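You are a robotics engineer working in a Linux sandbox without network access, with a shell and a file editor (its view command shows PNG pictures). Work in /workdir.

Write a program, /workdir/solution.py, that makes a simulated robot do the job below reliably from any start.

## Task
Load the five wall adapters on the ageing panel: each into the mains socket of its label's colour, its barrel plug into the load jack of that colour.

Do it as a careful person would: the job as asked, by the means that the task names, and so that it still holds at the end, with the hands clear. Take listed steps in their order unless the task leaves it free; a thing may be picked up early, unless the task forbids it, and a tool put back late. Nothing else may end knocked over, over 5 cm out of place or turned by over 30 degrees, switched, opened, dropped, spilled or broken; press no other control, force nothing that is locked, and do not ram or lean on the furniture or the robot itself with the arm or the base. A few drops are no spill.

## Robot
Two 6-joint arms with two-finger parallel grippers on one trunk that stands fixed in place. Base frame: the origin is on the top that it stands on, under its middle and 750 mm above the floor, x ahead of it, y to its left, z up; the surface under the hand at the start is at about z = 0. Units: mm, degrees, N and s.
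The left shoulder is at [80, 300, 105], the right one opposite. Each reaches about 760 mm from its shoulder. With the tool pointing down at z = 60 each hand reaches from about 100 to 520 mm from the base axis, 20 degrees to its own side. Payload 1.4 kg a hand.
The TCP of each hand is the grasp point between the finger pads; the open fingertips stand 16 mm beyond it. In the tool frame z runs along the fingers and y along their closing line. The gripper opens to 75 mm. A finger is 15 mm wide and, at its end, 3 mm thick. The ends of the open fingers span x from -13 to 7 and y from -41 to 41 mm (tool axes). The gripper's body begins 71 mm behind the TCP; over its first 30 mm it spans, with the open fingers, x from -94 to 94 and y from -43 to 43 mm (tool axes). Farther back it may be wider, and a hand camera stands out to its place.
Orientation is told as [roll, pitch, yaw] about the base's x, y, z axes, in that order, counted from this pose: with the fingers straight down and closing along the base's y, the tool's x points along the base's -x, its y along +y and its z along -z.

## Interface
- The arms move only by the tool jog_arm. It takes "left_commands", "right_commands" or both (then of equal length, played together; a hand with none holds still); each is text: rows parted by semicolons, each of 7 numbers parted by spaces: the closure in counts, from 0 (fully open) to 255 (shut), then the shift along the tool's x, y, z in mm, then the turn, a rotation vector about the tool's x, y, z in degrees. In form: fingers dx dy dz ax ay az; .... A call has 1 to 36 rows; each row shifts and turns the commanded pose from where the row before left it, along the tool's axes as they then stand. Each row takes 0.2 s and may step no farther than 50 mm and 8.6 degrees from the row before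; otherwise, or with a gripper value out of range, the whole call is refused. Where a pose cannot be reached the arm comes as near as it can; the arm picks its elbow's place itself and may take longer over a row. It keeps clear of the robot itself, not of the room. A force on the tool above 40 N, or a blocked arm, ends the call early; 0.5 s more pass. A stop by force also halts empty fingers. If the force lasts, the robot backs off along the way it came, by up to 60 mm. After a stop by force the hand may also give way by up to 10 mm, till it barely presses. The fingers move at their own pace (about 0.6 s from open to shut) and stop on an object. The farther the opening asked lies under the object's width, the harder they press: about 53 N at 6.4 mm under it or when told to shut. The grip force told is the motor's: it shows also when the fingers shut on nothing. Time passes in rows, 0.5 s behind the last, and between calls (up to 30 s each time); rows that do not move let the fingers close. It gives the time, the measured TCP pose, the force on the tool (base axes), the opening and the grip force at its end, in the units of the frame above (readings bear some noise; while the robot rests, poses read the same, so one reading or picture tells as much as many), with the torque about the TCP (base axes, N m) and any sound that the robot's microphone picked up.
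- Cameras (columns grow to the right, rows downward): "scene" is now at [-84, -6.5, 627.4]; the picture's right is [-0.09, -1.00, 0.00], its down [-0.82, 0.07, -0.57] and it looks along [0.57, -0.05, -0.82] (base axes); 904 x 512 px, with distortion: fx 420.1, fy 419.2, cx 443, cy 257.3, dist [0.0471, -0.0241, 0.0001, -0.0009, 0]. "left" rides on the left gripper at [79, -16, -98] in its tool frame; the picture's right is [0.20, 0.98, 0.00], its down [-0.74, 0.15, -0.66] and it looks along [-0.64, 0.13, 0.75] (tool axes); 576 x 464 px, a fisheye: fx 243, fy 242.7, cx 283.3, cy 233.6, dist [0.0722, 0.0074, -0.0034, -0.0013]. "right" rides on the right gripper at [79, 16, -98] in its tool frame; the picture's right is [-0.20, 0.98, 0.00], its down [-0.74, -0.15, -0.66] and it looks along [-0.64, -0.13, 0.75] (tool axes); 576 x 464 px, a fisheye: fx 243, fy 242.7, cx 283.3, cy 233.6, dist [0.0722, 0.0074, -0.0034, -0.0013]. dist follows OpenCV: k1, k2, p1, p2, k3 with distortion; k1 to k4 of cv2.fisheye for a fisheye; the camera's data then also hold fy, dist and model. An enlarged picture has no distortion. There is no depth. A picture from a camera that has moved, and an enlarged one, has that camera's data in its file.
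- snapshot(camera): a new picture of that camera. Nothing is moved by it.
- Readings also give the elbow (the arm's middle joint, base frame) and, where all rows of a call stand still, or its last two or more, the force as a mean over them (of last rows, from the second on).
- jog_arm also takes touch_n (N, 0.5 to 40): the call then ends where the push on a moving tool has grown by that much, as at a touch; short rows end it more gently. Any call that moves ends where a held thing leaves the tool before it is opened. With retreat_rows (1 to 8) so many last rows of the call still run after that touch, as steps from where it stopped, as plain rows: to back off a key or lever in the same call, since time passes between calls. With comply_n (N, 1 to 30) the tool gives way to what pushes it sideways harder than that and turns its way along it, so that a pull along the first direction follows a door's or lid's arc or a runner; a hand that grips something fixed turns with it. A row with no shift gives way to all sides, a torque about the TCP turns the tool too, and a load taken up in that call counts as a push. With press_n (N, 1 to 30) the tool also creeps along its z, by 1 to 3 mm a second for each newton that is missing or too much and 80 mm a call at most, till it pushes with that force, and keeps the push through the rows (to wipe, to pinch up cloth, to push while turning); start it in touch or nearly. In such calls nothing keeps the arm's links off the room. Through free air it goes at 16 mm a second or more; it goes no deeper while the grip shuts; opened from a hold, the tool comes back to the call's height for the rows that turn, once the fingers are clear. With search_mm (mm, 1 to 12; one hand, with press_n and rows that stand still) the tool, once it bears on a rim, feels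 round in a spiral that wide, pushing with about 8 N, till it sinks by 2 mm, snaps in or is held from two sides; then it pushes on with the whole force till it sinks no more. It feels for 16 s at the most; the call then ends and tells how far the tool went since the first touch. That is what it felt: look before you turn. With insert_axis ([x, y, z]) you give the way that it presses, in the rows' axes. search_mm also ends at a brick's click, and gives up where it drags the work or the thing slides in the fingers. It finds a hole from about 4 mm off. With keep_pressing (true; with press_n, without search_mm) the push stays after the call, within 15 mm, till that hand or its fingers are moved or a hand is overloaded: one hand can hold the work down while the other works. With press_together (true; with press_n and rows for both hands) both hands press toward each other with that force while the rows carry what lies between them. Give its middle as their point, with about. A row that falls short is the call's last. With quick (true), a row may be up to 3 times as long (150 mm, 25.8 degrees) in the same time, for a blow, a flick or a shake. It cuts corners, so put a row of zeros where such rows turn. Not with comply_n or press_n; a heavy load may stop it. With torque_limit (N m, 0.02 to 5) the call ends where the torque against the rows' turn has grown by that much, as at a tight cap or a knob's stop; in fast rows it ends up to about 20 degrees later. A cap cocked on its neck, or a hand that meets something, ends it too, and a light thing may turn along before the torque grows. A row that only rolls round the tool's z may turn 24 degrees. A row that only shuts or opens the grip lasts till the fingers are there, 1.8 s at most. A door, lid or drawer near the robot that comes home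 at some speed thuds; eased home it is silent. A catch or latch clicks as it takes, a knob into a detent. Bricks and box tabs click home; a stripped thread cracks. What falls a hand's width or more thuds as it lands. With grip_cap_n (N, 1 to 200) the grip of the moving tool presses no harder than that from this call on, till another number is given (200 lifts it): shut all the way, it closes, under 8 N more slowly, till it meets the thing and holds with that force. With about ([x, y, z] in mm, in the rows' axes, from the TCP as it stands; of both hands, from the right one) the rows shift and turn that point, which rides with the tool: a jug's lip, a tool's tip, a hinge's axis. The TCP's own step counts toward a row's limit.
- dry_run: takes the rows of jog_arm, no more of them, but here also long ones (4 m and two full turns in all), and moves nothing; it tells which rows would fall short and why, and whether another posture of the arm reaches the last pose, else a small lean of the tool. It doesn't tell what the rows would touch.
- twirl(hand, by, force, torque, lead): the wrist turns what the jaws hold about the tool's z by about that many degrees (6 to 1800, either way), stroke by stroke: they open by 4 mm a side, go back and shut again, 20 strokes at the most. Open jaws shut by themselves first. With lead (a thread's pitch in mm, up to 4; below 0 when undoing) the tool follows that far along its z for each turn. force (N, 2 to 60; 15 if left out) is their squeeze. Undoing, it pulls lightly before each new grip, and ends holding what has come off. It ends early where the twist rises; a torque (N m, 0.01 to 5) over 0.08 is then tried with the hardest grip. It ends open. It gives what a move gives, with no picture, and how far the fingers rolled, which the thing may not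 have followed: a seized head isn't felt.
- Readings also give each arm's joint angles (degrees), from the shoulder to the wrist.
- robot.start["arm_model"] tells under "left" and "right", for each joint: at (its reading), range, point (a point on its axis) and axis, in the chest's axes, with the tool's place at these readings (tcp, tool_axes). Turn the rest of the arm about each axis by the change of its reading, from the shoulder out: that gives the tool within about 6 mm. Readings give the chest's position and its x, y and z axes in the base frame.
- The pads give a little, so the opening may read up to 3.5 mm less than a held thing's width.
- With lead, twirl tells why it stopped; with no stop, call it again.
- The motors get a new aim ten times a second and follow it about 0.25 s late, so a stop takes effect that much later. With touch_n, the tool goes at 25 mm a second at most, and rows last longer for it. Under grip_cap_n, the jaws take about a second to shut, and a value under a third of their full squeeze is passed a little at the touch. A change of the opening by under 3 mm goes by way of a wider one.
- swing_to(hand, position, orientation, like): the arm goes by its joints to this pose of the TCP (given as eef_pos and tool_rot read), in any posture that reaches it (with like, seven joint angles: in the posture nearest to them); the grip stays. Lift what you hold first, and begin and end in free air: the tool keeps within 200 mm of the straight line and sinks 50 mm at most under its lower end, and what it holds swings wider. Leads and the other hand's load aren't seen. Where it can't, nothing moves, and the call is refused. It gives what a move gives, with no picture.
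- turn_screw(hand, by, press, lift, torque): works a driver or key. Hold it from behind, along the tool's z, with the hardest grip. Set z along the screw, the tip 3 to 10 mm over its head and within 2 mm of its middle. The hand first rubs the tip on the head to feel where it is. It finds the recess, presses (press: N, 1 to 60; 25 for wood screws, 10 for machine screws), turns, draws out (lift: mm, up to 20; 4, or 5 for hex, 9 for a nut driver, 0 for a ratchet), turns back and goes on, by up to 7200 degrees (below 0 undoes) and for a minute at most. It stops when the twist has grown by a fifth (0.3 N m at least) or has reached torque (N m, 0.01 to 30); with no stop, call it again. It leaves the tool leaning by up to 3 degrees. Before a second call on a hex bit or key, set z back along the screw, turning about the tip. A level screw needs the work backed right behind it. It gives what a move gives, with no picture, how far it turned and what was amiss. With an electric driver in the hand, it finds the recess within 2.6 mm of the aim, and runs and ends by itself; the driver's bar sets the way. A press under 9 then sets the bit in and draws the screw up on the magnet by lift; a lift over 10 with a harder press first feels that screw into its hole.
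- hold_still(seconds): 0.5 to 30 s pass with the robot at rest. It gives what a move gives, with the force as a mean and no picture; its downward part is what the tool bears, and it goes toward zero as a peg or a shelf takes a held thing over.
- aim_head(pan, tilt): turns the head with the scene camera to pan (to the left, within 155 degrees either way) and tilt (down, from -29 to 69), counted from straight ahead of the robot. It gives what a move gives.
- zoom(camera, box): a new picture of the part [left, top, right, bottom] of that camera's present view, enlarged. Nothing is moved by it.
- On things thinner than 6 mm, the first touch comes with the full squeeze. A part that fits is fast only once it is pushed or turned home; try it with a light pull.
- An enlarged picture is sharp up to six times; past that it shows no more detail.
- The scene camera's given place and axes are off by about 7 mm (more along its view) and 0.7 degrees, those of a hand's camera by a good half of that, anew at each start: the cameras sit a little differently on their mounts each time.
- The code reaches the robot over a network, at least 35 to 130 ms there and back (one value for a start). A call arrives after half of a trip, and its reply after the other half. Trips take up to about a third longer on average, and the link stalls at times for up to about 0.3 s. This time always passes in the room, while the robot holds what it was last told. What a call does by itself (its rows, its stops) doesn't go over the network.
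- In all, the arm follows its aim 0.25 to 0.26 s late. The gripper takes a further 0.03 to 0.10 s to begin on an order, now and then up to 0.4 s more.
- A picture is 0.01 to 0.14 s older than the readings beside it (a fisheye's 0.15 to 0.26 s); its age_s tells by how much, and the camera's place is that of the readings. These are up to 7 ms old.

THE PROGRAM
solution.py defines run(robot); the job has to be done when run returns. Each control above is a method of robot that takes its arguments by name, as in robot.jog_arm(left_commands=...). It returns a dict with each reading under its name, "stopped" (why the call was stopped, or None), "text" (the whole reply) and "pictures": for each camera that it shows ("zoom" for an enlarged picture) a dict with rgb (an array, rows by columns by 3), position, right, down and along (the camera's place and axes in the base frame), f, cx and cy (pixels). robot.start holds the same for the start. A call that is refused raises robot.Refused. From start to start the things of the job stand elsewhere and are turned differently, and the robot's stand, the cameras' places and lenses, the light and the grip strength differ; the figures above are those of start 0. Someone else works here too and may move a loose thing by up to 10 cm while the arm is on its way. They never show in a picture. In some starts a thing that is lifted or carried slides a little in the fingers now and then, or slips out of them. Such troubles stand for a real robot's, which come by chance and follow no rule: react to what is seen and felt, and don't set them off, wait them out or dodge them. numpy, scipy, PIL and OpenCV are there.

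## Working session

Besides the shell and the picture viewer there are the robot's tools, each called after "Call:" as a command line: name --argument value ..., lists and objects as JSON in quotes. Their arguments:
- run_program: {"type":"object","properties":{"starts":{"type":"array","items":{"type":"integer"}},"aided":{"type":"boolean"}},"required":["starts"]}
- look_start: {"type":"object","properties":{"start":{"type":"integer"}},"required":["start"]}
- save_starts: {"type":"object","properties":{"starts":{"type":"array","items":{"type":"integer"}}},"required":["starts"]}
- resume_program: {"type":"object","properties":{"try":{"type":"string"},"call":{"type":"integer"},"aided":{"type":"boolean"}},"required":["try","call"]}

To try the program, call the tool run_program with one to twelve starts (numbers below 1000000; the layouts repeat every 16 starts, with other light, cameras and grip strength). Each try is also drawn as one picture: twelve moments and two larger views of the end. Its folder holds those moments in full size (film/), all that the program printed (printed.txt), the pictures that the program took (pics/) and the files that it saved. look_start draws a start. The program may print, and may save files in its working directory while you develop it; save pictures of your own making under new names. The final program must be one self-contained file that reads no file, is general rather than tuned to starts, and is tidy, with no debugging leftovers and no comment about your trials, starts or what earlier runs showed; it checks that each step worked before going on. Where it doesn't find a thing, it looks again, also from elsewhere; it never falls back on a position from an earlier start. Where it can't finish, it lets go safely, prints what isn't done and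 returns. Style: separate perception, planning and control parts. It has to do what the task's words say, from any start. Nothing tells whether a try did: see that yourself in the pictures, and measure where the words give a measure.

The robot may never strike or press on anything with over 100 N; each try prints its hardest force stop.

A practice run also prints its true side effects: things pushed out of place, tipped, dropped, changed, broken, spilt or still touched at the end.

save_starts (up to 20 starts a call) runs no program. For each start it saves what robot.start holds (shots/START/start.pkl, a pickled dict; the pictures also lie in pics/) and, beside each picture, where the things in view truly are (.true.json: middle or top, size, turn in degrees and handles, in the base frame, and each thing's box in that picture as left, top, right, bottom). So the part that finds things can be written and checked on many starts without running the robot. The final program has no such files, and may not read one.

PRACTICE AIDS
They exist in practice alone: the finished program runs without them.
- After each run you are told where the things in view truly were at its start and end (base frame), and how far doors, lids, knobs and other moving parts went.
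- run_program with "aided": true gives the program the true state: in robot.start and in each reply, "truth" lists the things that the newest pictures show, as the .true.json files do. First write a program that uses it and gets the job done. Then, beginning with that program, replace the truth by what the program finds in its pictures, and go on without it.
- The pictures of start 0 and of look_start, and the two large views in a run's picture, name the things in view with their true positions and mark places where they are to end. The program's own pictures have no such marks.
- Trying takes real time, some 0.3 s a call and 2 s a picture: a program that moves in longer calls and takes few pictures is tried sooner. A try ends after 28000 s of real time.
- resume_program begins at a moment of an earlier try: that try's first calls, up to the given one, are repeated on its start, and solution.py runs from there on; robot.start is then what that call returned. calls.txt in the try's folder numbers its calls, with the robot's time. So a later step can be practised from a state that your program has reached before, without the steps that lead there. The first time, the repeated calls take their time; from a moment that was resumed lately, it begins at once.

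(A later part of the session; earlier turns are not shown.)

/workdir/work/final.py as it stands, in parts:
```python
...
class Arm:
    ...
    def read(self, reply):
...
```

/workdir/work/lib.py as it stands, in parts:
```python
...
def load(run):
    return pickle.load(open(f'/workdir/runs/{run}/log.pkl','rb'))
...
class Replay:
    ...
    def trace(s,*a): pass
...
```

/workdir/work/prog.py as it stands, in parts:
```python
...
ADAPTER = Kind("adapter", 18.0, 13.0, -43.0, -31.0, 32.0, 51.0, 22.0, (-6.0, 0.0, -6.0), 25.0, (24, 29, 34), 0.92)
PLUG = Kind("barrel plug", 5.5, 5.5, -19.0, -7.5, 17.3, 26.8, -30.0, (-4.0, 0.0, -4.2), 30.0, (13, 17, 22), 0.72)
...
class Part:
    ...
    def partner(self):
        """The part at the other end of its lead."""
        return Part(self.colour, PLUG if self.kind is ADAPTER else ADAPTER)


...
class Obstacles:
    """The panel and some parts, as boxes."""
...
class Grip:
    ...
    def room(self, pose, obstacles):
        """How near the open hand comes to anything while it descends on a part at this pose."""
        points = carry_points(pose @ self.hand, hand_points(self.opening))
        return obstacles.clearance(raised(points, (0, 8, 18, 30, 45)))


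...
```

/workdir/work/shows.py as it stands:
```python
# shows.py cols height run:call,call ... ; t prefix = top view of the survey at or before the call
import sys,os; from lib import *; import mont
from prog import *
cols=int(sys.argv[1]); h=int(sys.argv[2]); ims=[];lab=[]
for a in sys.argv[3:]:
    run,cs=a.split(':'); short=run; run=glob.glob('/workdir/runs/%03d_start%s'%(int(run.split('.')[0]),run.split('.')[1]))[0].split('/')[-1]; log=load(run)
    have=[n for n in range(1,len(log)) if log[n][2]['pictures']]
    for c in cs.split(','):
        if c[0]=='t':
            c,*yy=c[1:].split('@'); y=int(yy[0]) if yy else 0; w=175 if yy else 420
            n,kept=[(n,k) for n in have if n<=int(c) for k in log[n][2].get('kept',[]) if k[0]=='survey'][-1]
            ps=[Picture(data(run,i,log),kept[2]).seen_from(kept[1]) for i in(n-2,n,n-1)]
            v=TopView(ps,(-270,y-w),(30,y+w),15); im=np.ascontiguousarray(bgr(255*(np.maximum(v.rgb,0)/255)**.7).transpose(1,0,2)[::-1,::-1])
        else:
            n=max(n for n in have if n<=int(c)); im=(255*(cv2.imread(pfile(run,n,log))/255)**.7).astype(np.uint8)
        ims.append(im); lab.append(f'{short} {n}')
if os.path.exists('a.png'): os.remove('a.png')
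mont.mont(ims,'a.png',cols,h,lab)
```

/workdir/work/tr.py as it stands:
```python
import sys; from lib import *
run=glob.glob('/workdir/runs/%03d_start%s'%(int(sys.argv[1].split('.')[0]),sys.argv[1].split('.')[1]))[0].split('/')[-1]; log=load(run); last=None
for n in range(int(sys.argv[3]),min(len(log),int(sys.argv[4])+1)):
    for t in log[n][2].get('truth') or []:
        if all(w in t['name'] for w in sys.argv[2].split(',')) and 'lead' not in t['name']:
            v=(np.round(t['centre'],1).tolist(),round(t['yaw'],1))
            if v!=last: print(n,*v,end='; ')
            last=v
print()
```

View /workdir/work/b.png

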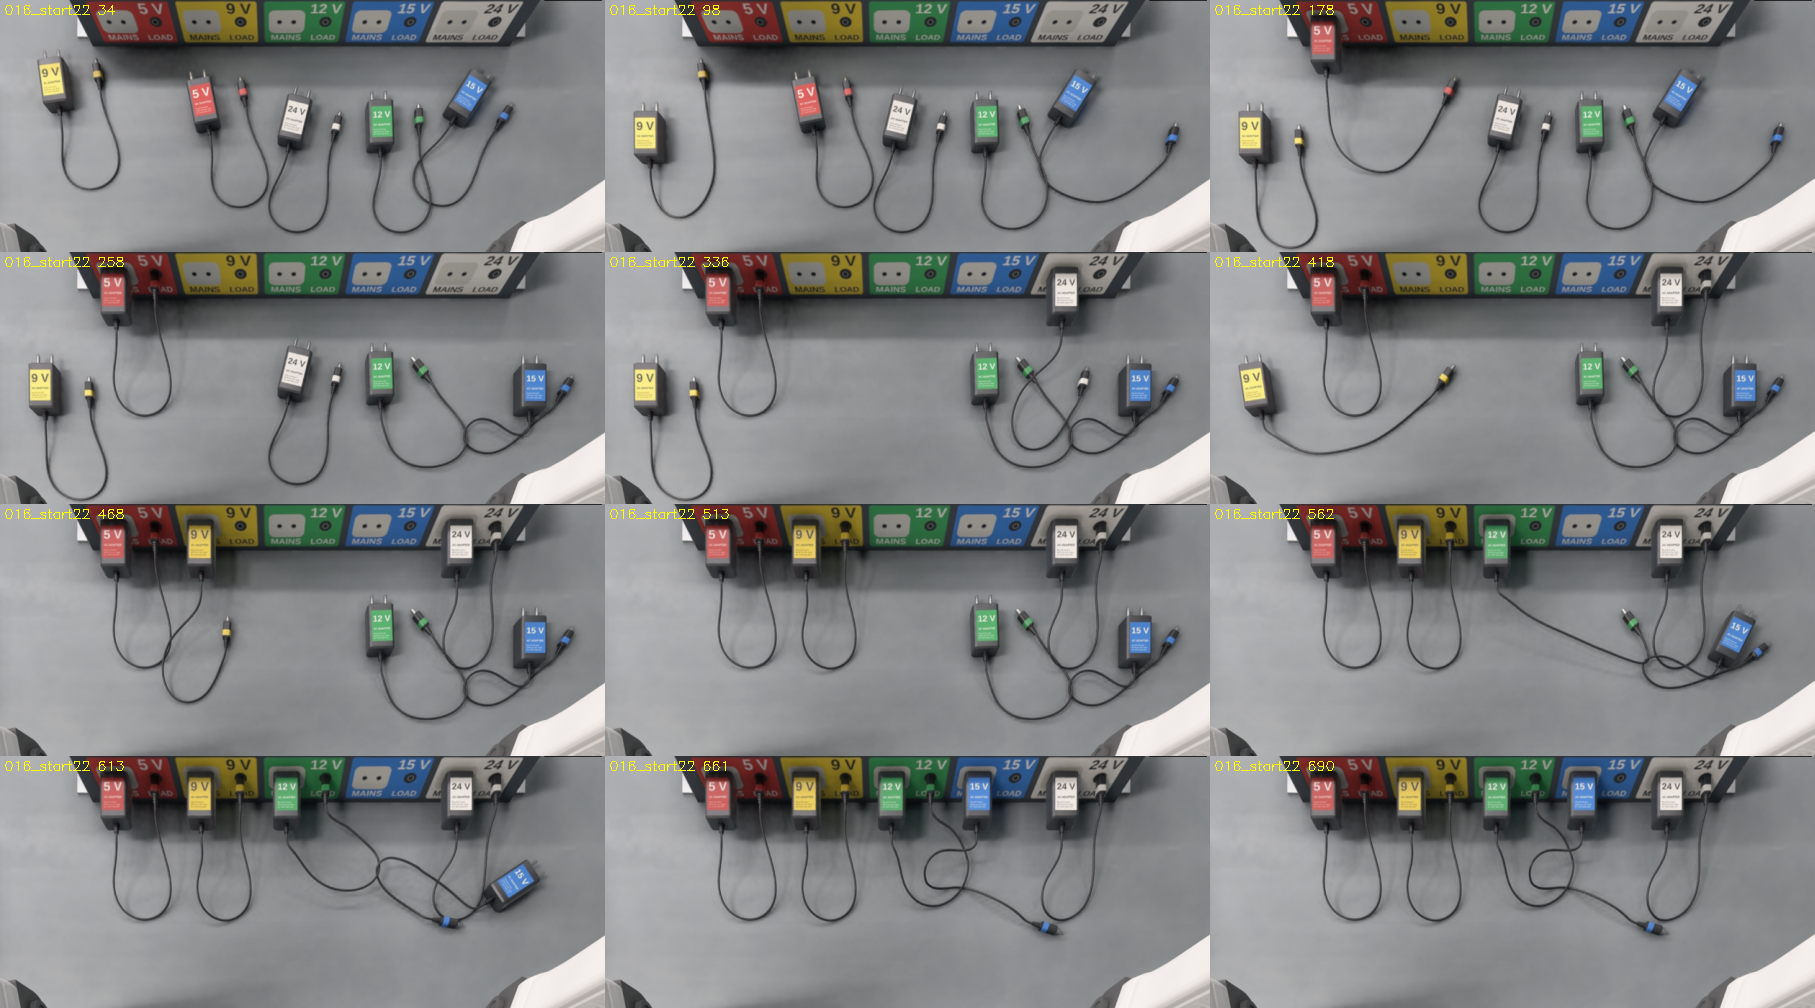

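```bash
cd /workdir/work && awk '{n=substr($1,2)+0; if(n>=362&&n<=425)print}' ../runs/016_start6/trace.txt | grep -v "fix\|sag\|look\|detect" | cut -c1-170; python3 tr.py 16.6 white,plug 362 480
```

```text
[362] width 9.5
[364] measure held 1 1.0 [-122.42 -248.55 5.27] [0.01 2.84 -13.16] [0.06 0.02 0.17 0.01 0.04 -0. ]
[371] measure held 1 0.95 [-39.97 -260.4 45.58] [-0.3 -0.18 -0.24] [0.02 0.01 -0.01 0. 0.04 -0. ]
[374] measure held 1 1.0 [-30.01 -258. 42.73] [-0.09 -0.15 -0. ] [0.02 0. -0.01 0. 0.03 -0. ]
[374] tip [0.79 0. 0.8 -0.09 -0.15 -0. ]
[377] measure held 1 0.95 [-23.13 -257.73 41.98] [-0.08 0.18 0.03] [0.03 0.01 -0.03 0. 0.06 -0. ]
[377] GAP 5.83
[378] TEXT ['heard: snap']
[380] measure held 1 0.95 [-16.74 -257.78 41.7 ] [-0.05 -0.69 0.09] [0. 0.03 -0.05 0.01 -0.07 -0.01]
[380] GAP -0.56 13 True [0.56 0.22 -0.3 -0.05 -0.69 0.09]
[384] measure seated 3 0.96 [-18.88 -257.6 42. ] [0.66 -0.29 0.08] [-1.58 0.4 0. 0.66 -0.29 0.08]
[384] in socket white barrel plug 1.6 0.96
[384] PRINT Setback: the white barrel plug hasn't stayed home.
[389] MISSING []
[391] MOVE white barrel plug right [-19. -258.] 0.0 -> [-17. -258.] 0.0 grip 35.0 -3.0 8.0 0.0 True
[394] measure seated 3 0.98 [-17.22 -257.73 42.03] [1.43 -0.48 0.09] [0.08 0.27 0.03 1.43 -0.47 0.1 ]
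[394] in socket white barrel plug -0.1 0.98
[400] measure lying 1 0.56 [-17.79 -257.79 42.11] [-0.18 -1.54 -1.57] [-0.66 0.06 0.02 -1.72 -1.17 -1.67]
[400] measure lying 27 0.59 [-18.15 -257.7 42.23] [1.06 -0.98 0.83] [-1.02 0.15 0.14 -0.44 -0.58 0.74]
[400] miss [2.21 -1.84 0.98 -0.12 -0.22 -0.89]
[403] measure lying 1 0.5 [-17.92 -257.84 42.16] [-3.86 -7.73 -0.67] [0.32 -0.19 -0.11 -4.97 -6.89 -1.55]
[403] measure lying 27 0.54 [-19.26 -257.57 42.49] [0.84 -6.41 1.4 ] [-1.02 0.1 0.23 -0.13 -5.6 0.79]
[403] miss [2.15 -0.39 1.31 -0.06 -0.14 -0.63]
[404] width 9.4
[406] measure held 1 0.91 [-18.93 -257.97 42.49] [-0.06 -6.08 0.81] [0.08 0.03 -0.22 0.01 0.17 -0. ]
[409] measure held 1 0.95 [-18.73 -257.94 42.49] [0.07 -5.82 0.63] [0.09 0.03 -0.04 0.01 0.13 -0. ]
[409] GAP 1.43 13 False [-1.43 0.06 0.49 0.1 -5.82 0.63]
[412] measure held 1 0.95 [-19. -257.81 44.5 ] [0.43 -1.02 0.12] [0.06 0.02 -0.03 0.01 0.08 -0. ]
[412] GAP 1.7 17 False [-1.7 0.19 2.5 0.43 -1.02 0.13]
[415] measure held 1 0.91 [-19.08 -257.76 44.58] [0.31 -0.71 0.11] [0.03 0.01 -0.02 0. 0.04 -0. ]
[415] GAP 1.78 22 False [-1.78 0.24 2.58 0.31 -0.71 0.11]
[420] measure held 1 0.95 [-18.97 -257.72 43.77] [0.14 -2.65 -0. ] [0.02 0.01 -0.01 0. 0.02 -0. ]
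[420] GAP 1.67 13 False [-1.67 0.28 1.77 0.14 -2.65 0. ]
[423] measure held 1 0.95 [-19.07 -257.69 44.59] [0.2 -0.53 -0.02] [0.01 0.01 -0. 0. -0.01 -0. ]
[423] GAP 1.77 17 False [-1.77 0.31 2.59 0.2 -0.53 -0.02]
362 [305.0, -300.0, 6.0] -104.0; 365 [302.0, -300.0, 22.0] -104.0; 366 [303.0, -301.0, 45.0] -104.0; 367 [306.0, -308.0, 49.0] -91.0; 368 [384.0, -311.0, 46.0] -91.0; 369 [388.0, -311.0, 46.0] -91.0; 372 [398.0, -308.0, 43.0] -90.0; 375 [405.0, -308.0, 42.0] -90.0; 378 [412.0, -308.0, 42.0] -90.0; 404 [412.0, -308.0, 42.0] -89.0; 407 [412.0, -308.0, 42.0] -90.0; 410 [411.0, -308.0, 43.0] -90.0; 418 [412.0, -308.0, 43.0] -90.0; 421 [411.0, -308.0, 43.0] -90.0; 424 [411.0, -308.0, 44.0] -90.0; 427 [411.0, -308.0, 43.0] -90.0; 429 [412.0, -308.0, 43.0] -90.0; 432 [411.0, -308.0, 43.0] -90.0; 435 [411.0, -308.0, 44.0] -90.0; 438 [411.0, -308.0, 43.0] -90.0; 440 [412.0, -308.0, 43.0] -90.0; 443 [411.0, -308.0, 43.0] -90.0; 451 [412.0, -308.0, 43.0] -90.0; 454 [411.0, -308.0, 44.0] -90.0; 460 [411.0, -308.0, 43.0] -90.0; 462 [412.0, -308.0, 43.0] -90.0; 465 [411.0, -308.0, 43.0] -90.0; 468 [411.0, -308.0, 44.0] -90.0; 471 [411.0, -308.0, 43.0] -90.0; 475 [411.0, -308.0, 42.0] -90.0; 476 [397.0, -308.0, 52.0] -90.0; 477 [391.0, -308.0, 61.0] -90.0; 478 [334.0, -311.0, 63.0] -90.0; 479 [331.0, -311.0, 16.0] -90.0; 
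```

```bash
cd /workdir/work && awk '{n=substr($1,2)+0; if(n>=700&&n<=730)print}' ../runs/016_start38/trace.txt | grep -v "fix\|sag\|look\|detect" | cut -c1-170; python3 tr.py 16.38 blue,plug 700 730; python3 tr.py 16.38 white,plug 370 730; cat ../runs/016_start38/printed.txt | tail -5; ls ../runs/016_start38
```

```text
[702] measure lying 1 0.83 [-183. -210.58 4.92] [0.75 0.02 -82.67] [-0.11 0.01 0.08 0.56 0.08 0.13]
[702] miss [1.07 0.76 0.65 0.21 -0.02 -0.27]
[703] width 9.9
[705] measure held 1 0.95 [-182.95 -210.78 5.17] [0.04 0.17 -82.82] [0.2 0.03 0.25 0.01 0.15 -0.01]
[712] measure held 1 1.0 [-38.84 -141.57 47.56] [0.22 -0.49 0.27] [0.01 0.01 0.01 0. -0. -0. ]
[715] measure held 1 0.95 [-32.93 -144.52 41.14] [-0. 0.34 0.23] [0.02 0. -0.01 0. 0.03 -0. ]
[715] tip [-2.13 -0.42 -1.02 -0. 0.34 0.23]
[718] measure held 1 0.95 [-22.28 -144.18 42.08] [0.05 0.49 0.17] [0.1 0. -0.06 0. 0.15 -0. ]
[718] GAP 4.98
[719] TEXT ['heard: snap']
[721] measure held 1 0.95 [-17.39 -144.19 41.88] [-0.02 0.42 0.18] [0.1 0.01 -0.06 0. 0.15 -0. ]
[721] GAP 0.09 13 True [-0.09 -0.19 -0.12 -0.02 0.42 0.18]
[725] measure seated 3 0.88 [-17.89 -143.79 41.98] [0.19 0.44 0.3 ] [-0.59 0.21 -0.02 0.19 0.44 0.3 ]
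[725] in socket blue barrel plug 0.6 0.88
[729] MISSING []
[729] measure seated 3 0.56 [-18.36 -144.17 42. ] [0.7 0.02 0.17] [-1.06 -0.17 0. 0.7 0.02 0.17]
[729] in socket blue barrel plug 1.1 0.56
[729] measure seated 3 0.46 [-17.09 84.22 42. ] [-0.1 0.05 -0.03] [0.21 0.22 0. -0.1 0.05 -0.03]
[729] in socket yellow barrel plug -0.2 0.46
[729] measure seated 3 0.67 [-16.96 -29.92 42. ] [0.87 -0.1 -0. ] [0.34 0.08 0. 0.87 -0.1 -0. ]
[729] in socket green barrel plug -0.3 0.67
[729] measure seated 3 0.81 [-17.39 -257.15 41.98] [0.56 -0.16 0.15] [-0.09 0.85 -0.02 0.56 -0.16 0.15]
[729] in socket white barrel plug 0.1 0.81
[729] measure seated 5 1.0 [-32.32 22.16 42.01] [-0.03 -0.97 -0.07] [-0.32 0.16 0.01 -0.03 -0.97 -0.07]
[729] in socket green adapter 0.3 1.0
[729] measure seated 5 0.96 [-32.41 -206. 42.01] [-1.05 -0.88 0.16] [-0.41 -0. 0.01 -1.05 -0.88 0.15]
[729] in socket white adapter 0.4 0.96
[729] measure seated 3 0.6 [-17.12 198.32 42. ] [-1.35 0.07 0.04] [0.18 0.32 0. -1.35 0.07 0.04]
[729] in socket red barrel plug -0.2 0.6
[729] measure seated 5 0.97 [-32.27 -91.89 42.01] [-0.82 -0.74 -0.02] [-0.27 0.11 0.01 -0.82 -0.74 -0.02]
[729] in socket blue adapter 0.3 0.97
[729] measure seated 5 0.94 [-32.16 136.01 42.01] [0.45 -1.06 -0.01] [-0.16 0.01 0.01 0.44 -1.06 -0. ]
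[729] in socket yellow adapter 0.2 0.94
[729] measure seated 5 0.99 [-31.93 250.06 42.01] [0.34 -0.14 -0.04] [0.07 0.06 0.01 0.34 -0.14 -0.04]
[729] in socket red adapter -0.1 0.99
[729] PRINT All five adapters and their plugs are home.
700 [242.0, -263.0, 6.0] -173.0; 703 [242.0, -263.0, 6.0] -172.0; 706 [239.0, -264.0, 21.0] -172.0; 707 [242.0, -263.0, 95.0] -172.0; 708 [246.0, -195.0, 101.0] -91.0; 709 [383.0, -194.0, 99.0] -89.0; 710 [389.0, -192.0, 48.0] -89.0; 713 [395.0, -195.0, 41.0] -89.0; 716 [406.0, -194.0, 42.0] -90.0; 719 [410.0, -194.0, 42.0] -90.0; 
370 [397.0, -309.0, 41.0] -90.0; 371 [406.0, -308.0, 42.0] -90.0; 374 [412.0, -308.0, 42.0] -90.0; 674 [411.0, -307.0, 42.0] -92.0; 
Setback: the right arm was held up: stopped in row 5 (right hand): the force on the tool passed its limit at 40 N (the readings are from after the stop); the commanded pose is now the measured one.
All five adapters and their plugs are home.
real 1586s cpu 72s calls 730
calls.txt
film
film.png
log.pkl
pics
printed.txt
prog_used.py
solution.py
trace.txt
```

```bash
cd /workdir/work && python3 shows.py 3 430 16.38:720,721,724,725,728,t729@-150; for c in red yellow green; do python3 tr.py 16.38 $c,plug 725 730; done; python3 - <<'E'
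from lib import *
log=load('016_start38')
for n in (716,719,722,374,371): print(n,log[n][0],{k:v for k,v in log[n][2].items() if k.startswith('right') and k!='right_elbow'})
print([t for t in log[729][2]['truth'] if 'blue' in t['name']])
E
```

```text
725 [412.0, 148.0, 42.0] -90.0; 
725 [412.0, 34.0, 42.0] -90.0; 
725 [412.0, -80.0, 42.0] -90.0; 
716 jog_arm {'right_eef_pos': [398.1, -192.6, 57.7], 'right_tool_rot': [0.1, -22.0, 1.0], 'right_ft_force': [-2.4, -0.4, -0.5], 'right_moment': [-0.02, 0.06, 0.01], 'right_width': 9.8, 'right_gripper_force': 58.0, 'right_joint angles': [18.7, 9.7, 0.0, 109.7, 39.5, 96.5, 16.5], "right joints allow a turn about the tool's z of": [100.0, -140.0]}
719 jog_arm {'right_eef_pos': [401.7, -191.9, 57.3], 'right_tool_rot': [0.1, -22.0, 1.1], 'right_ft_force': [-2.4, -0.6, -1.8], 'right_moment': [-0.08, -0.02, 0.05], 'right_width': 9.8, 'right_gripper_force': 57.6, 'right_joint angles': [18.6, 10.5, 0.0, 108.8, 39.6, 96.4, 16.3], "right joints allow a turn about the tool's z of": [100.0, -140.0]}
722 jog_arm {'right_eef_pos': [401.3, -192.2, 57.2], 'right_tool_rot': [0.1, -21.9, 1.1], 'right_ft_force': [-1.9, 0.2, -0.8], 'right_mean force': [-1.69, -0.16, -0.15], 'right_moment': [0.02, 0.0, -0.03], 'right_width': 27.0, 'right_gripper_force': 0.2, 'right_joint angles': [18.5, 10.5, 0.0, 108.8, 39.7, 96.4, 16.3], "right joints allow a turn about the tool's z of": [100.0, -140.0]}
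374 jog_arm {'right_eef_pos': [402.5, -307.2, 57.3], 'right_tool_rot': [-1.2, -33.9, 1.8], 'right_ft_force': [-0.6, -0.3, 0.3], 'right_moment': [-0.01, 0.08, 0.02], 'right_width': 9.8, 'right_gripper_force': 57.8, 'right_joint angles': [-1.1, -2.5, 0.0, 126.6, 22.0, 89.6, -2.4], "right joints allow a turn about the tool's z of": [120.0, -120.0]}
371 jog_arm {'right_eef_pos': [397.6, -307.7, 58.0], 'right_tool_rot': [-1.3, -33.7, 1.8], 'right_ft_force': [-5.1, -0.4, 0.0], 'right_moment': [0.02, -0.01, 0.02], 'right_width': 9.8, 'right_gripper_force': 58.7, 'right_joint angles': [-1.2, -3.5, 0.0, 127.3, 22.4, 89.7, -2.5], "right joints allow a turn about the tool's z of": [120.0, -120.0]}
[{'name': 'blue-label adapter lead', 'centre': [327.0, -149.0, 18.0], 'corners': [[285.0, -145.0, 2.0], [309.0, -180.0, 10.0], [393.0, -194.0, 42.0], [330.0, -96.0, 8.0]], 'top_z': 43.0}, {'name': 'blue-label wall adapter', 'centre': [397.0, -142.0, 42.0], 'size': [36.0, 26.0, 93.0], 'yaw': -90.0, 'tilt': 91, 'foot_top_z': [28.0, 55.0]}, {'name': 'blue-ring barrel plug', 'centre': [410.0, -194.0, 42.0], 'size': [11.0, 11.0, 45.0], 'yaw': -90.0, 'tilt': 90, 'foot_top_z': [36.0, 48.0]}]
```

View /workdir/work/a.png

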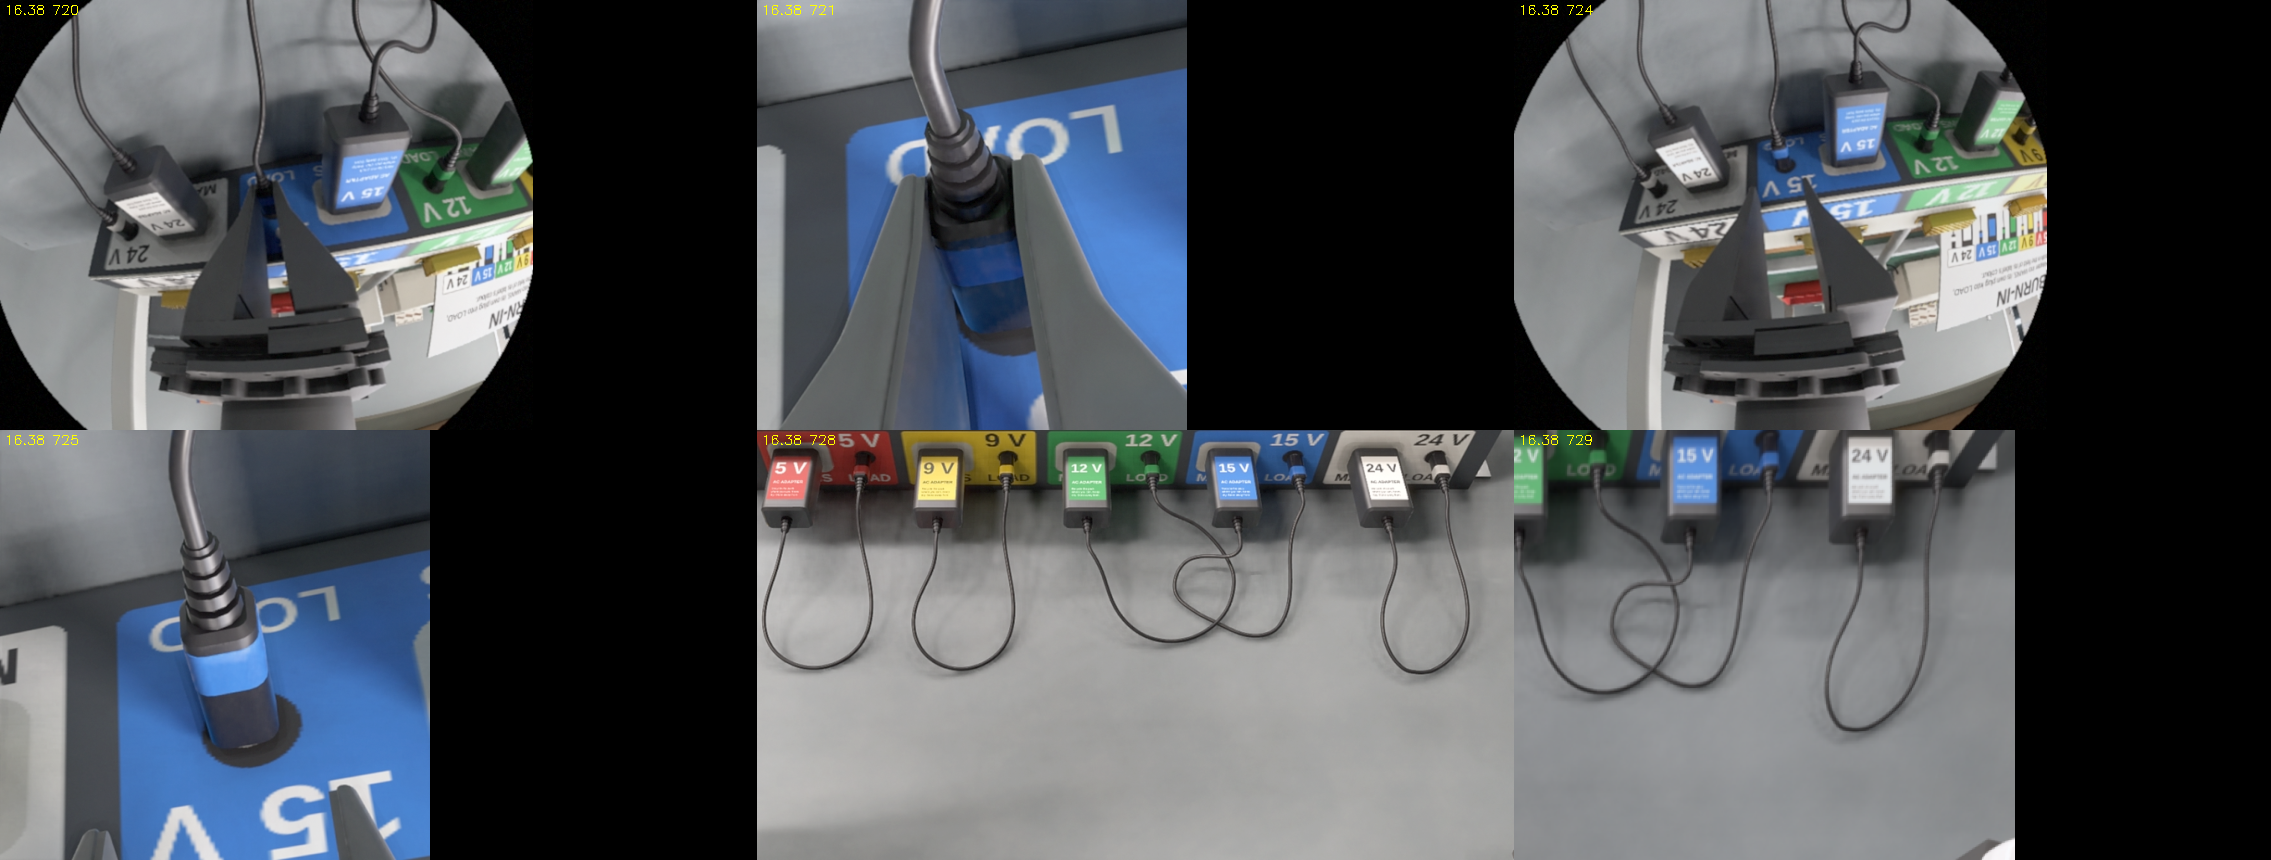

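```bash
cd /workdir/work && python3 - <<'E'
from lib import *
log=load('016_start38')
for n in range(668,677):
    r=log[n][2]
    print(n,log[n][0],str(log[n][1])[:420] if n in(672,673) else '',[r.get('right_'+k) for k in('eef_pos','tool_rot','ft_force','moment','width')])
    for t in r.get('truth') or []:
        if n in (670,672,673,674) and ('blue' in t['name'] or 'white' in t['name']) and 'wall' not in t['name']: print('    ',t['name'][:22],t['centre'],t.get('corners'),t.get('yaw'),t.get('top_z'))
print(log[673][2]['text'][:600])
E
python3 shows.py 3 430 16.38:657,669,675
```

```text
668 jog_arm  [[250.2, -254.7, 18.5], [1.1, -0.6, -100.1], [1.2, -0.2, 0.8], [-0.01, 0.02, -0.02], 10.1]
669 snapshot  [None, None, None, None, None]
670 zoom  [None, None, None, None, None]
     blue-label adapter lea [317.0, -146.0, 11.0] [[254.0, -242.0, 6.0], [254.0, -242.0, 6.0], [374.0, -101.0, 17.0], [366.0, -95.0, 7.0]] None 41.0
     blue-ring barrel plug [250.0, -259.0, 6.0] None 168.0 None
     white-label adapter le [309.0, -275.0, 20.0] [[255.0, -274.0, 2.0], [394.0, -308.0, 42.0], [394.0, -308.0, 42.0], [268.0, -237.0, 7.0]] None 42.0
     white-ring barrel plug [412.0, -308.0, 42.0] None -90.0 None
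671 jog_arm  [[248.5, -254.2, 35.1], [0.7, -0.7, -99.9], [0.5, -0.9, -1.3], [-0.03, -0.05, 0.02], 10.1]
672 jog_arm {'right_commands': '255 0.0946 -1.2926 -9.7960 0.3046 -0.1775 -0.1617;255 -0.0886 0.6212 -13.2189 -0.0922 -0.0746 0.0185;255 -0.1107 0.6407 -13.2198 -0.0923 -0.0751 0.0190;255 -0.1328 0.6603 -13.2204 -0.0924 -0.0755 0.0195;255 -0.1548 0.6801 -13.2207 -0.0925 -0.0759 0.0200;255 -0.1768 0.7001 -13.2209 -0.0926 -0.0762 0.0205;255 -0.0000 -0.0000 0.0000 0.0000 -0.0000 0.0000'} [[251.5, -253.9, 110.1], [0.8, -0.8, -100.1], [0.1, -1.5, -2.2], [0.05, -0.02, 0.05], 10.1]
     blue-label adapter lea [307.0, -151.0, 41.0] [[255.0, -242.0, 97.0], [255.0, -242.0, 97.0], [355.0, -103.0, 18.0], [346.0, -97.0, 5.0]] None 98.0
     blue-ring barrel plug [252.0, -259.0, 97.0] None 168.0 None
     white-label adapter le [309.0, -274.0, 65.0] [[257.0, -273.0, 91.0], [394.0, -308.0, 42.0], [394.0, -308.0, 42.0], [263.0, -245.0, 92.0]] None 94.0
     white-ring barrel plug [412.0, -308.0, 42.0] None -90.0 None
673 jog_arm {'right_commands': '255 2.0133 0.0748 4.2956 0.3768 0.3622 -3.2997;255 1.5046 -0.1979 -0.1201 -0.0716 0.0025 -3.3830;255 1.5155 -0.1032 -0.1216 -0.0726 0.0040 -3.3830;255 1.5206 -0.0079 -0.1231 -0.0736 0.0055 -3.3830;255 1.5220 0.0979 -0.1263 -0.0748 0.0027 -3.3835;255 1.5148 0.1864 -0.1265 -0.0764 0.0068 -3.3831;255 1.5029 0.2823 -0.1279 -0.0779 0.0075 -3.3832;255 1.4853 0.3775 -0.1292 -0.0795 0.0081 -3.3832;255 1.4 [[252.3, -250.9, 108.6], [1.1, -0.9, -91.9], [0.7, 0.0, 0.3], [0.03, -0.03, -0.03], 10.2]
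     blue-label adapter lea [305.0, -149.0, 40.0] [[253.0, -238.0, 96.0], [253.0, -238.0, 96.0], [355.0, -106.0, 21.0], [346.0, -97.0, 5.0]] None 96.0
     blue-ring barrel plug [252.0, -256.0, 96.0] None 176.0 None
     white-label adapter le [309.0, -274.0, 62.0] [[261.0, -269.0, 90.0], [394.0, -308.0, 43.0], [394.0, -308.0, 43.0], [266.0, -239.0, 80.0]] None 92.0
     white-ring barrel plug [412.0, -308.0, 42.0] None -90.0 None
674 jog_arm  [[250.1, -251.4, 124.6], [0.6, -0.9, -91.6], [-1.2, 0.6, -1.1], [-0.02, -0.02, -0.04], 10.1]
     blue-label adapter lea [299.0, -151.0, 46.0] [[251.0, -238.0, 112.0], [251.0, -238.0, 112.0], [352.0, -142.0, 41.0], [336.0, -99.0, 5.0]] None 112.0
     blue-ring barrel plug [250.0, -256.0, 112.0] None 177.0 None
     white-label adapter le [307.0, -281.0, 23.0] [[260.0, -289.0, 4.0], [394.0, -307.0, 42.0], [394.0, -307.0, 42.0], [257.0, -252.0, 10.0]] None 42.0
     white-ring barrel plug [411.0, -307.0, 42.0] None -92.0 None
675 jog_arm  [[251.5, -251.0, 115.6], [1.0, -1.2, -91.6], [1.5, -1.2, 1.7], [0.05, 0.0, -0.01], 10.1]
676 jog_arm  [[252.9, -252.2, 115.2], [1.3, -1.0, -99.9], [1.7, -0.8, 0.7], [-0.02, -0.03, 0.06], 10.1]
time: 738.1
left_eef_pos: [318.7, 372.7, 218.3]
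left_tool_rot: [0.6, -12.9, 0.7]
left_ft_force: [0.4, -0.3, -0.8]
left_moment: [0.03, -0.02, 0.03]
left_width: 26.7
left_gripper_force: 0.1
left_joint angles: [-15.0, 0.8, 0.0, 81.3, 85.4, 87.4, -14.0]
left_elbow: [81.4, 308.3, 368.9]
right_eef_pos: [252.3, -250.9, 108.6]
right_tool_rot: [1.1, -0.9, -91.9]
right_ft_force: [0.7, 0.0, 0.3]
right_moment: [0.03, -0.03, -0.03]
right_width: 10.2
right_gripper_force: 57.9
right_joint angles: [2.4, -18.9, 0.0, 123.9, 74.1, 91.0, 94.3]
right_elbow: [-7.1, -300.7, 356.0]
right joints allow a turn about the
```

View /workdir/work/a.png

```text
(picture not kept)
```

```bash
cd /workdir/work && python3 shows.py 4 340 16.43:t575@-200,t622@-200,t673@-200,676,700,720,744,776 16.6:t835@-200,838,t867@-200,870; python3 tr.py 16.43 blue,plug 670 777
```

```text
670 [266.0, -188.0, 7.0] 163.0; 681 [268.0, -188.0, 6.0] 162.0; 696 [269.0, -189.0, 6.0] 163.0; 699 [268.0, -186.0, 15.0] 163.0; 700 [272.0, -188.0, 97.0] 163.0; 701 [289.0, -105.0, 102.0] -89.0; 702 [295.0, -113.0, 121.0] -88.0; 703 [291.0, -107.0, 102.0] -88.0; 704 [278.0, -193.0, 99.0] 164.0; 705 [266.0, -192.0, 87.0] 164.0; 706 [264.0, -191.0, 8.0] 164.0; 709 [264.0, -191.0, 7.0] 164.0; 710 [264.0, -195.0, 10.0] 170.0; 724 [263.0, -195.0, 10.0] 172.0; 743 [262.0, -194.0, 10.0] 178.0; 746 [261.0, -195.0, 11.0] 179.0; 775 [262.0, -195.0, 10.0] 180.0; 
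```

View /workdir/work/a.png

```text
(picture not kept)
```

```bash
cd /workdir/work && python3 - <<'E'
from prog import *
for kind in (PLUG,ADAPTER):
    p=Part('blue',kind); ob=Obstacles({p.partner:p.partner.seat})
    for s in ((0,-3,8) if kind is PLUG else (0,-12,10,22)):
        print(kind.name,s,[(t,round(Grip(kind,t,s).room(p.seat,ob),1)) for t in (35,30,25,20,15,10,5)])
E
cat t_plan.py; grep -h "MOVE" ../runs/01[3-6]*/trace.txt | grep -- "-> \[-17\.\|-> \[-32\." | awk '{k=($4=="adapter")?"A":"P"; print k,$(NF-4),$(NF-3),$(NF-2)}' | sort | uniq -c
```

```text
barrel plug 0 [(35, np.float64(12.1)), (30, np.float64(8.7)), (25, np.float64(5.7)), (20, np.float64(2.2)), (15, np.float64(-1.1)), (10, np.float64(-4.3)), (5, np.float64(-7.2))]
barrel plug -3 [(35, np.float64(12.1)), (30, np.float64(11.7)), (25, np.float64(7.6)), (20, np.float64(4.6)), (15, np.float64(1.9)), (10, np.float64(-1.3)), (5, np.float64(-4.2))]
barrel plug 8 [(35, np.float64(4.7)), (30, np.float64(1.4)), (25, np.float64(-1.3)), (20, np.float64(-4.2)), (15, np.float64(-7.1)), (10, np.float64(-9.7)), (5, np.float64(-12.2))]
adapter 0 [(35, np.float64(15.1)), (30, np.float64(15.1)), (25, np.float64(15.1)), (20, np.float64(15.1)), (15, np.float64(12.6)), (10, np.float64(8.5)), (5, np.float64(4.6))]
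adapter -12 [(35, np.float64(16.4)), (30, np.float64(15.8)), (25, np.float64(15.8)), (20, np.float64(15.1)), (15, np.float64(15.1)), (10, np.float64(15.1)), (5, np.float64(14.6))]
adapter 10 [(35, np.float64(14.4)), (30, np.float64(14.4)), (25, np.float64(11.3)), (20, np.float64(7.3)), (15, np.float64(3.5)), (10, np.float64(-0.1)), (5, np.float64(-3.6))]
adapter 22 [(35, np.float64(7.4)), (30, np.float64(3.9)), (25, np.float64(0.4)), (20, np.float64(-3.1)), (15, np.float64(-4.9)), (10, np.float64(-7.0)), (5, np.float64(-9.5))]
from prog import *; from lib import *; import time,prog,sys
TRACE[0]=False
def nm(P): return next((m for e in(0,1) for q in P.loading_order() if (m:=P.move_for(q,e))),None)
for s in map(int,sys.argv[1:]):
    st=pickle.load(open(f'../shots/{s}/start.pkl','rb')); d=st['pictures']['scene']
    tr={x['name']:x for x in json.load(open(f'../shots/{s}/pics/000_scene.true.json'))['things']}
    p=Picture(d,white_balance(d['rgb'])); cam=search_scene_camera(p); B=p.pose@inv(cam); B=pose_at([427,B[1,3],0])
    class R:
        start=st; Refused=KeyError
        def dry_run(**k): return {'text':''}
    arms=[Worker(R,side,inv(B)) for side in('left','right')]
    poses={q:inv(B)@pose_at(tr[tname(q)]['centre'],yaw=tr[tname(q)]['yaw']+90)@pose_at(-3.5*X) for q in PARTS}
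    seated=set(); out=[]; t=time.time(); hist=[]
    while (m:=nm(Planner(poses,seated,arms,hist))) and len(out)<22:
        g=m.grip; hist.append(m)
        out.append(f"{m.part.colour[0].upper() if m.part.kind is ADAPTER else m.part.colour[0]}{m.arm.side[0]}"+('' if m.into_socket else f'>{m.goal[0,3]:.0f},{m.goal[1,3]:.0f}')+(f'({g.tilt:.0f},{g.slide:.0f},{g.gap:.0f})' if g.oddness else '')+'*'*m.among_leads)
        poses[m.part]=m.goal
        if m.into_socket:
            seated.add(m.part)
            if m.part.kind is ADAPTER:
                q=poses[m.part.partner]; dy=q[1,3]-m.goal[1,3]
                poses[m.part.partner]=pose_at([min(q[0,3]+12,-55),m.goal[1,3]+np.clip(dy*.92,-200,200),5.5],yaw=np.clip(dy*.3,-65,65))
    print(s,round(B[1,3]),len(seated),*out,f'{time.time()-t:.0f}s',flush=True)
      2 A 20.0 0.0 8.0
    114 A 25.0 0.0 8.0
      7 A 30.0 0.0 8.0
      1 P 20.0 -3.0 8.0
      3 P 20.0 0.0 4.0
      2 P 20.0 0.0 8.0
      6 P 25.0 -3.0 8.0
      1 P 25.0 0.0 4.0
      1 P 25.0 0.0 8.0
      6 P 30.0 -3.0 8.0
      5 P 30.0 0.0 4.0
    108 P 30.0 0.0 8.0
     37 P 35.0 -3.0 8.0
      1 P 35.0 0.0 4.0
      6 P 35.0 0.0 8.0
      1 P 35.0 8.0 4.0
      1 P 35.0 8.0 8.0
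```

```bash
cd /workdir/work && cat > t_home.py <<'E'
# final true depth of each plug against the grip that put it in
from lib import *; import re,sys,collections
res=collections.defaultdict(collections.Counter)
for d in sorted(sum((glob.glob(f'../runs/{a}*') for a in sys.argv[1:]),[])):
    run=d.split('/')[-1]; log=load(run); L=open(d+'/trace.txt').read().split('\n'); cur=None
    for l in L:
        m=re.match(r'\[(\d+)\] MOVE (\w+) (barrel plug|adapter).*grip (\S+) (\S+)',l)
        if m: cur=m.groups()
        m=re.match(r"\[(\d+)\] TEXT.*snap",l)
        if m and cur:
            n=int(m.group(1))+4
            for k in range(n,n+3):
                t=[t for t in log[k][2].get('truth') or [] if cur[1] in t['name'] and cur[2] in t['name'] and 'lead' not in t['name']]
                if t: res[cur[2:]][t[0]['centre'][0]]+=1; break
for k in sorted(res): print(k,dict(res[k]))
E
python3 t_home.py 013 014 015 016; grep -c "plug.*grip 35.0 -3" ../runs/01[3-6]*/trace.txt | tr '\n' ' ' | sed 's#../runs/##g; s#/trace.txt##g'
```

```text
013_start2:1 013_start3:0 013_start4:0 013_start5:0 013_start6:1 013_start7:30 013_start8:1 013_start9:0 014_start7:0 014_start9:0 015_start0:0 015_start1:0 015_start10:0 015_start11:0 015_start12:0 015_start13:1 015_start14:0 015_start15:1 016_start20:0 016_start22:0 016_start27:0 016_start38:0 016_start43:1 016_start6:1 Traceback (most recent call last):
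  File "/workdir/work/t_home.py", line 5, in <module>
    run=d.split('/')[-1]; log=load(run); L=open(d+'/trace.txt').read().split('\n'); cur=None
                              ~~~~^^^^^
  File "/workdir/work/lib.py", line 4, in load
    return pickle.load(open(f'/workdir/runs/{run}/log.pkl','rb'))
           ~~~~~~~~~~~^^^^^^^^^^^^^^^^^^^^^^^^^^^^^^^^^^^^^^^^^^^
  File "<string>", line 23, in __hash__
  File "<string>", line 33, in __hash__
AttributeError: 'Kind' object has no attribute 'good_fit'
```

```bash
cd /workdir/work && sed -i 's/^from lib import \*; import re/from lib import *; import prog; prog.Kind.good_fit=0; import re/' t_home.py && python3 t_home.py 013 014 015 016
```

```text
('adapter', '20.0', '0.0') {397.0: 2}
('adapter', '25.0', '0.0') {398.0: 13, 397.0: 96, 396.0: 1}
('adapter', '30.0', '0.0') {397.0: 5, 398.0: 1}
('barrel plug', '20.0', '-3.0') {410.0: 1}
('barrel plug', '20.0', '0.0') {412.0: 1}
('barrel plug', '25.0', '-3.0') {412.0: 1}
('barrel plug', '25.0', '0.0') {412.0: 1}
('barrel plug', '30.0', '-3.0') {412.0: 3}
('barrel plug', '30.0', '0.0') {412.0: 98, 411.0: 1}
('barrel plug', '35.0', '-3.0') {412.0: 4}
('barrel plug', '35.0', '0.0') {412.0: 4}
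```

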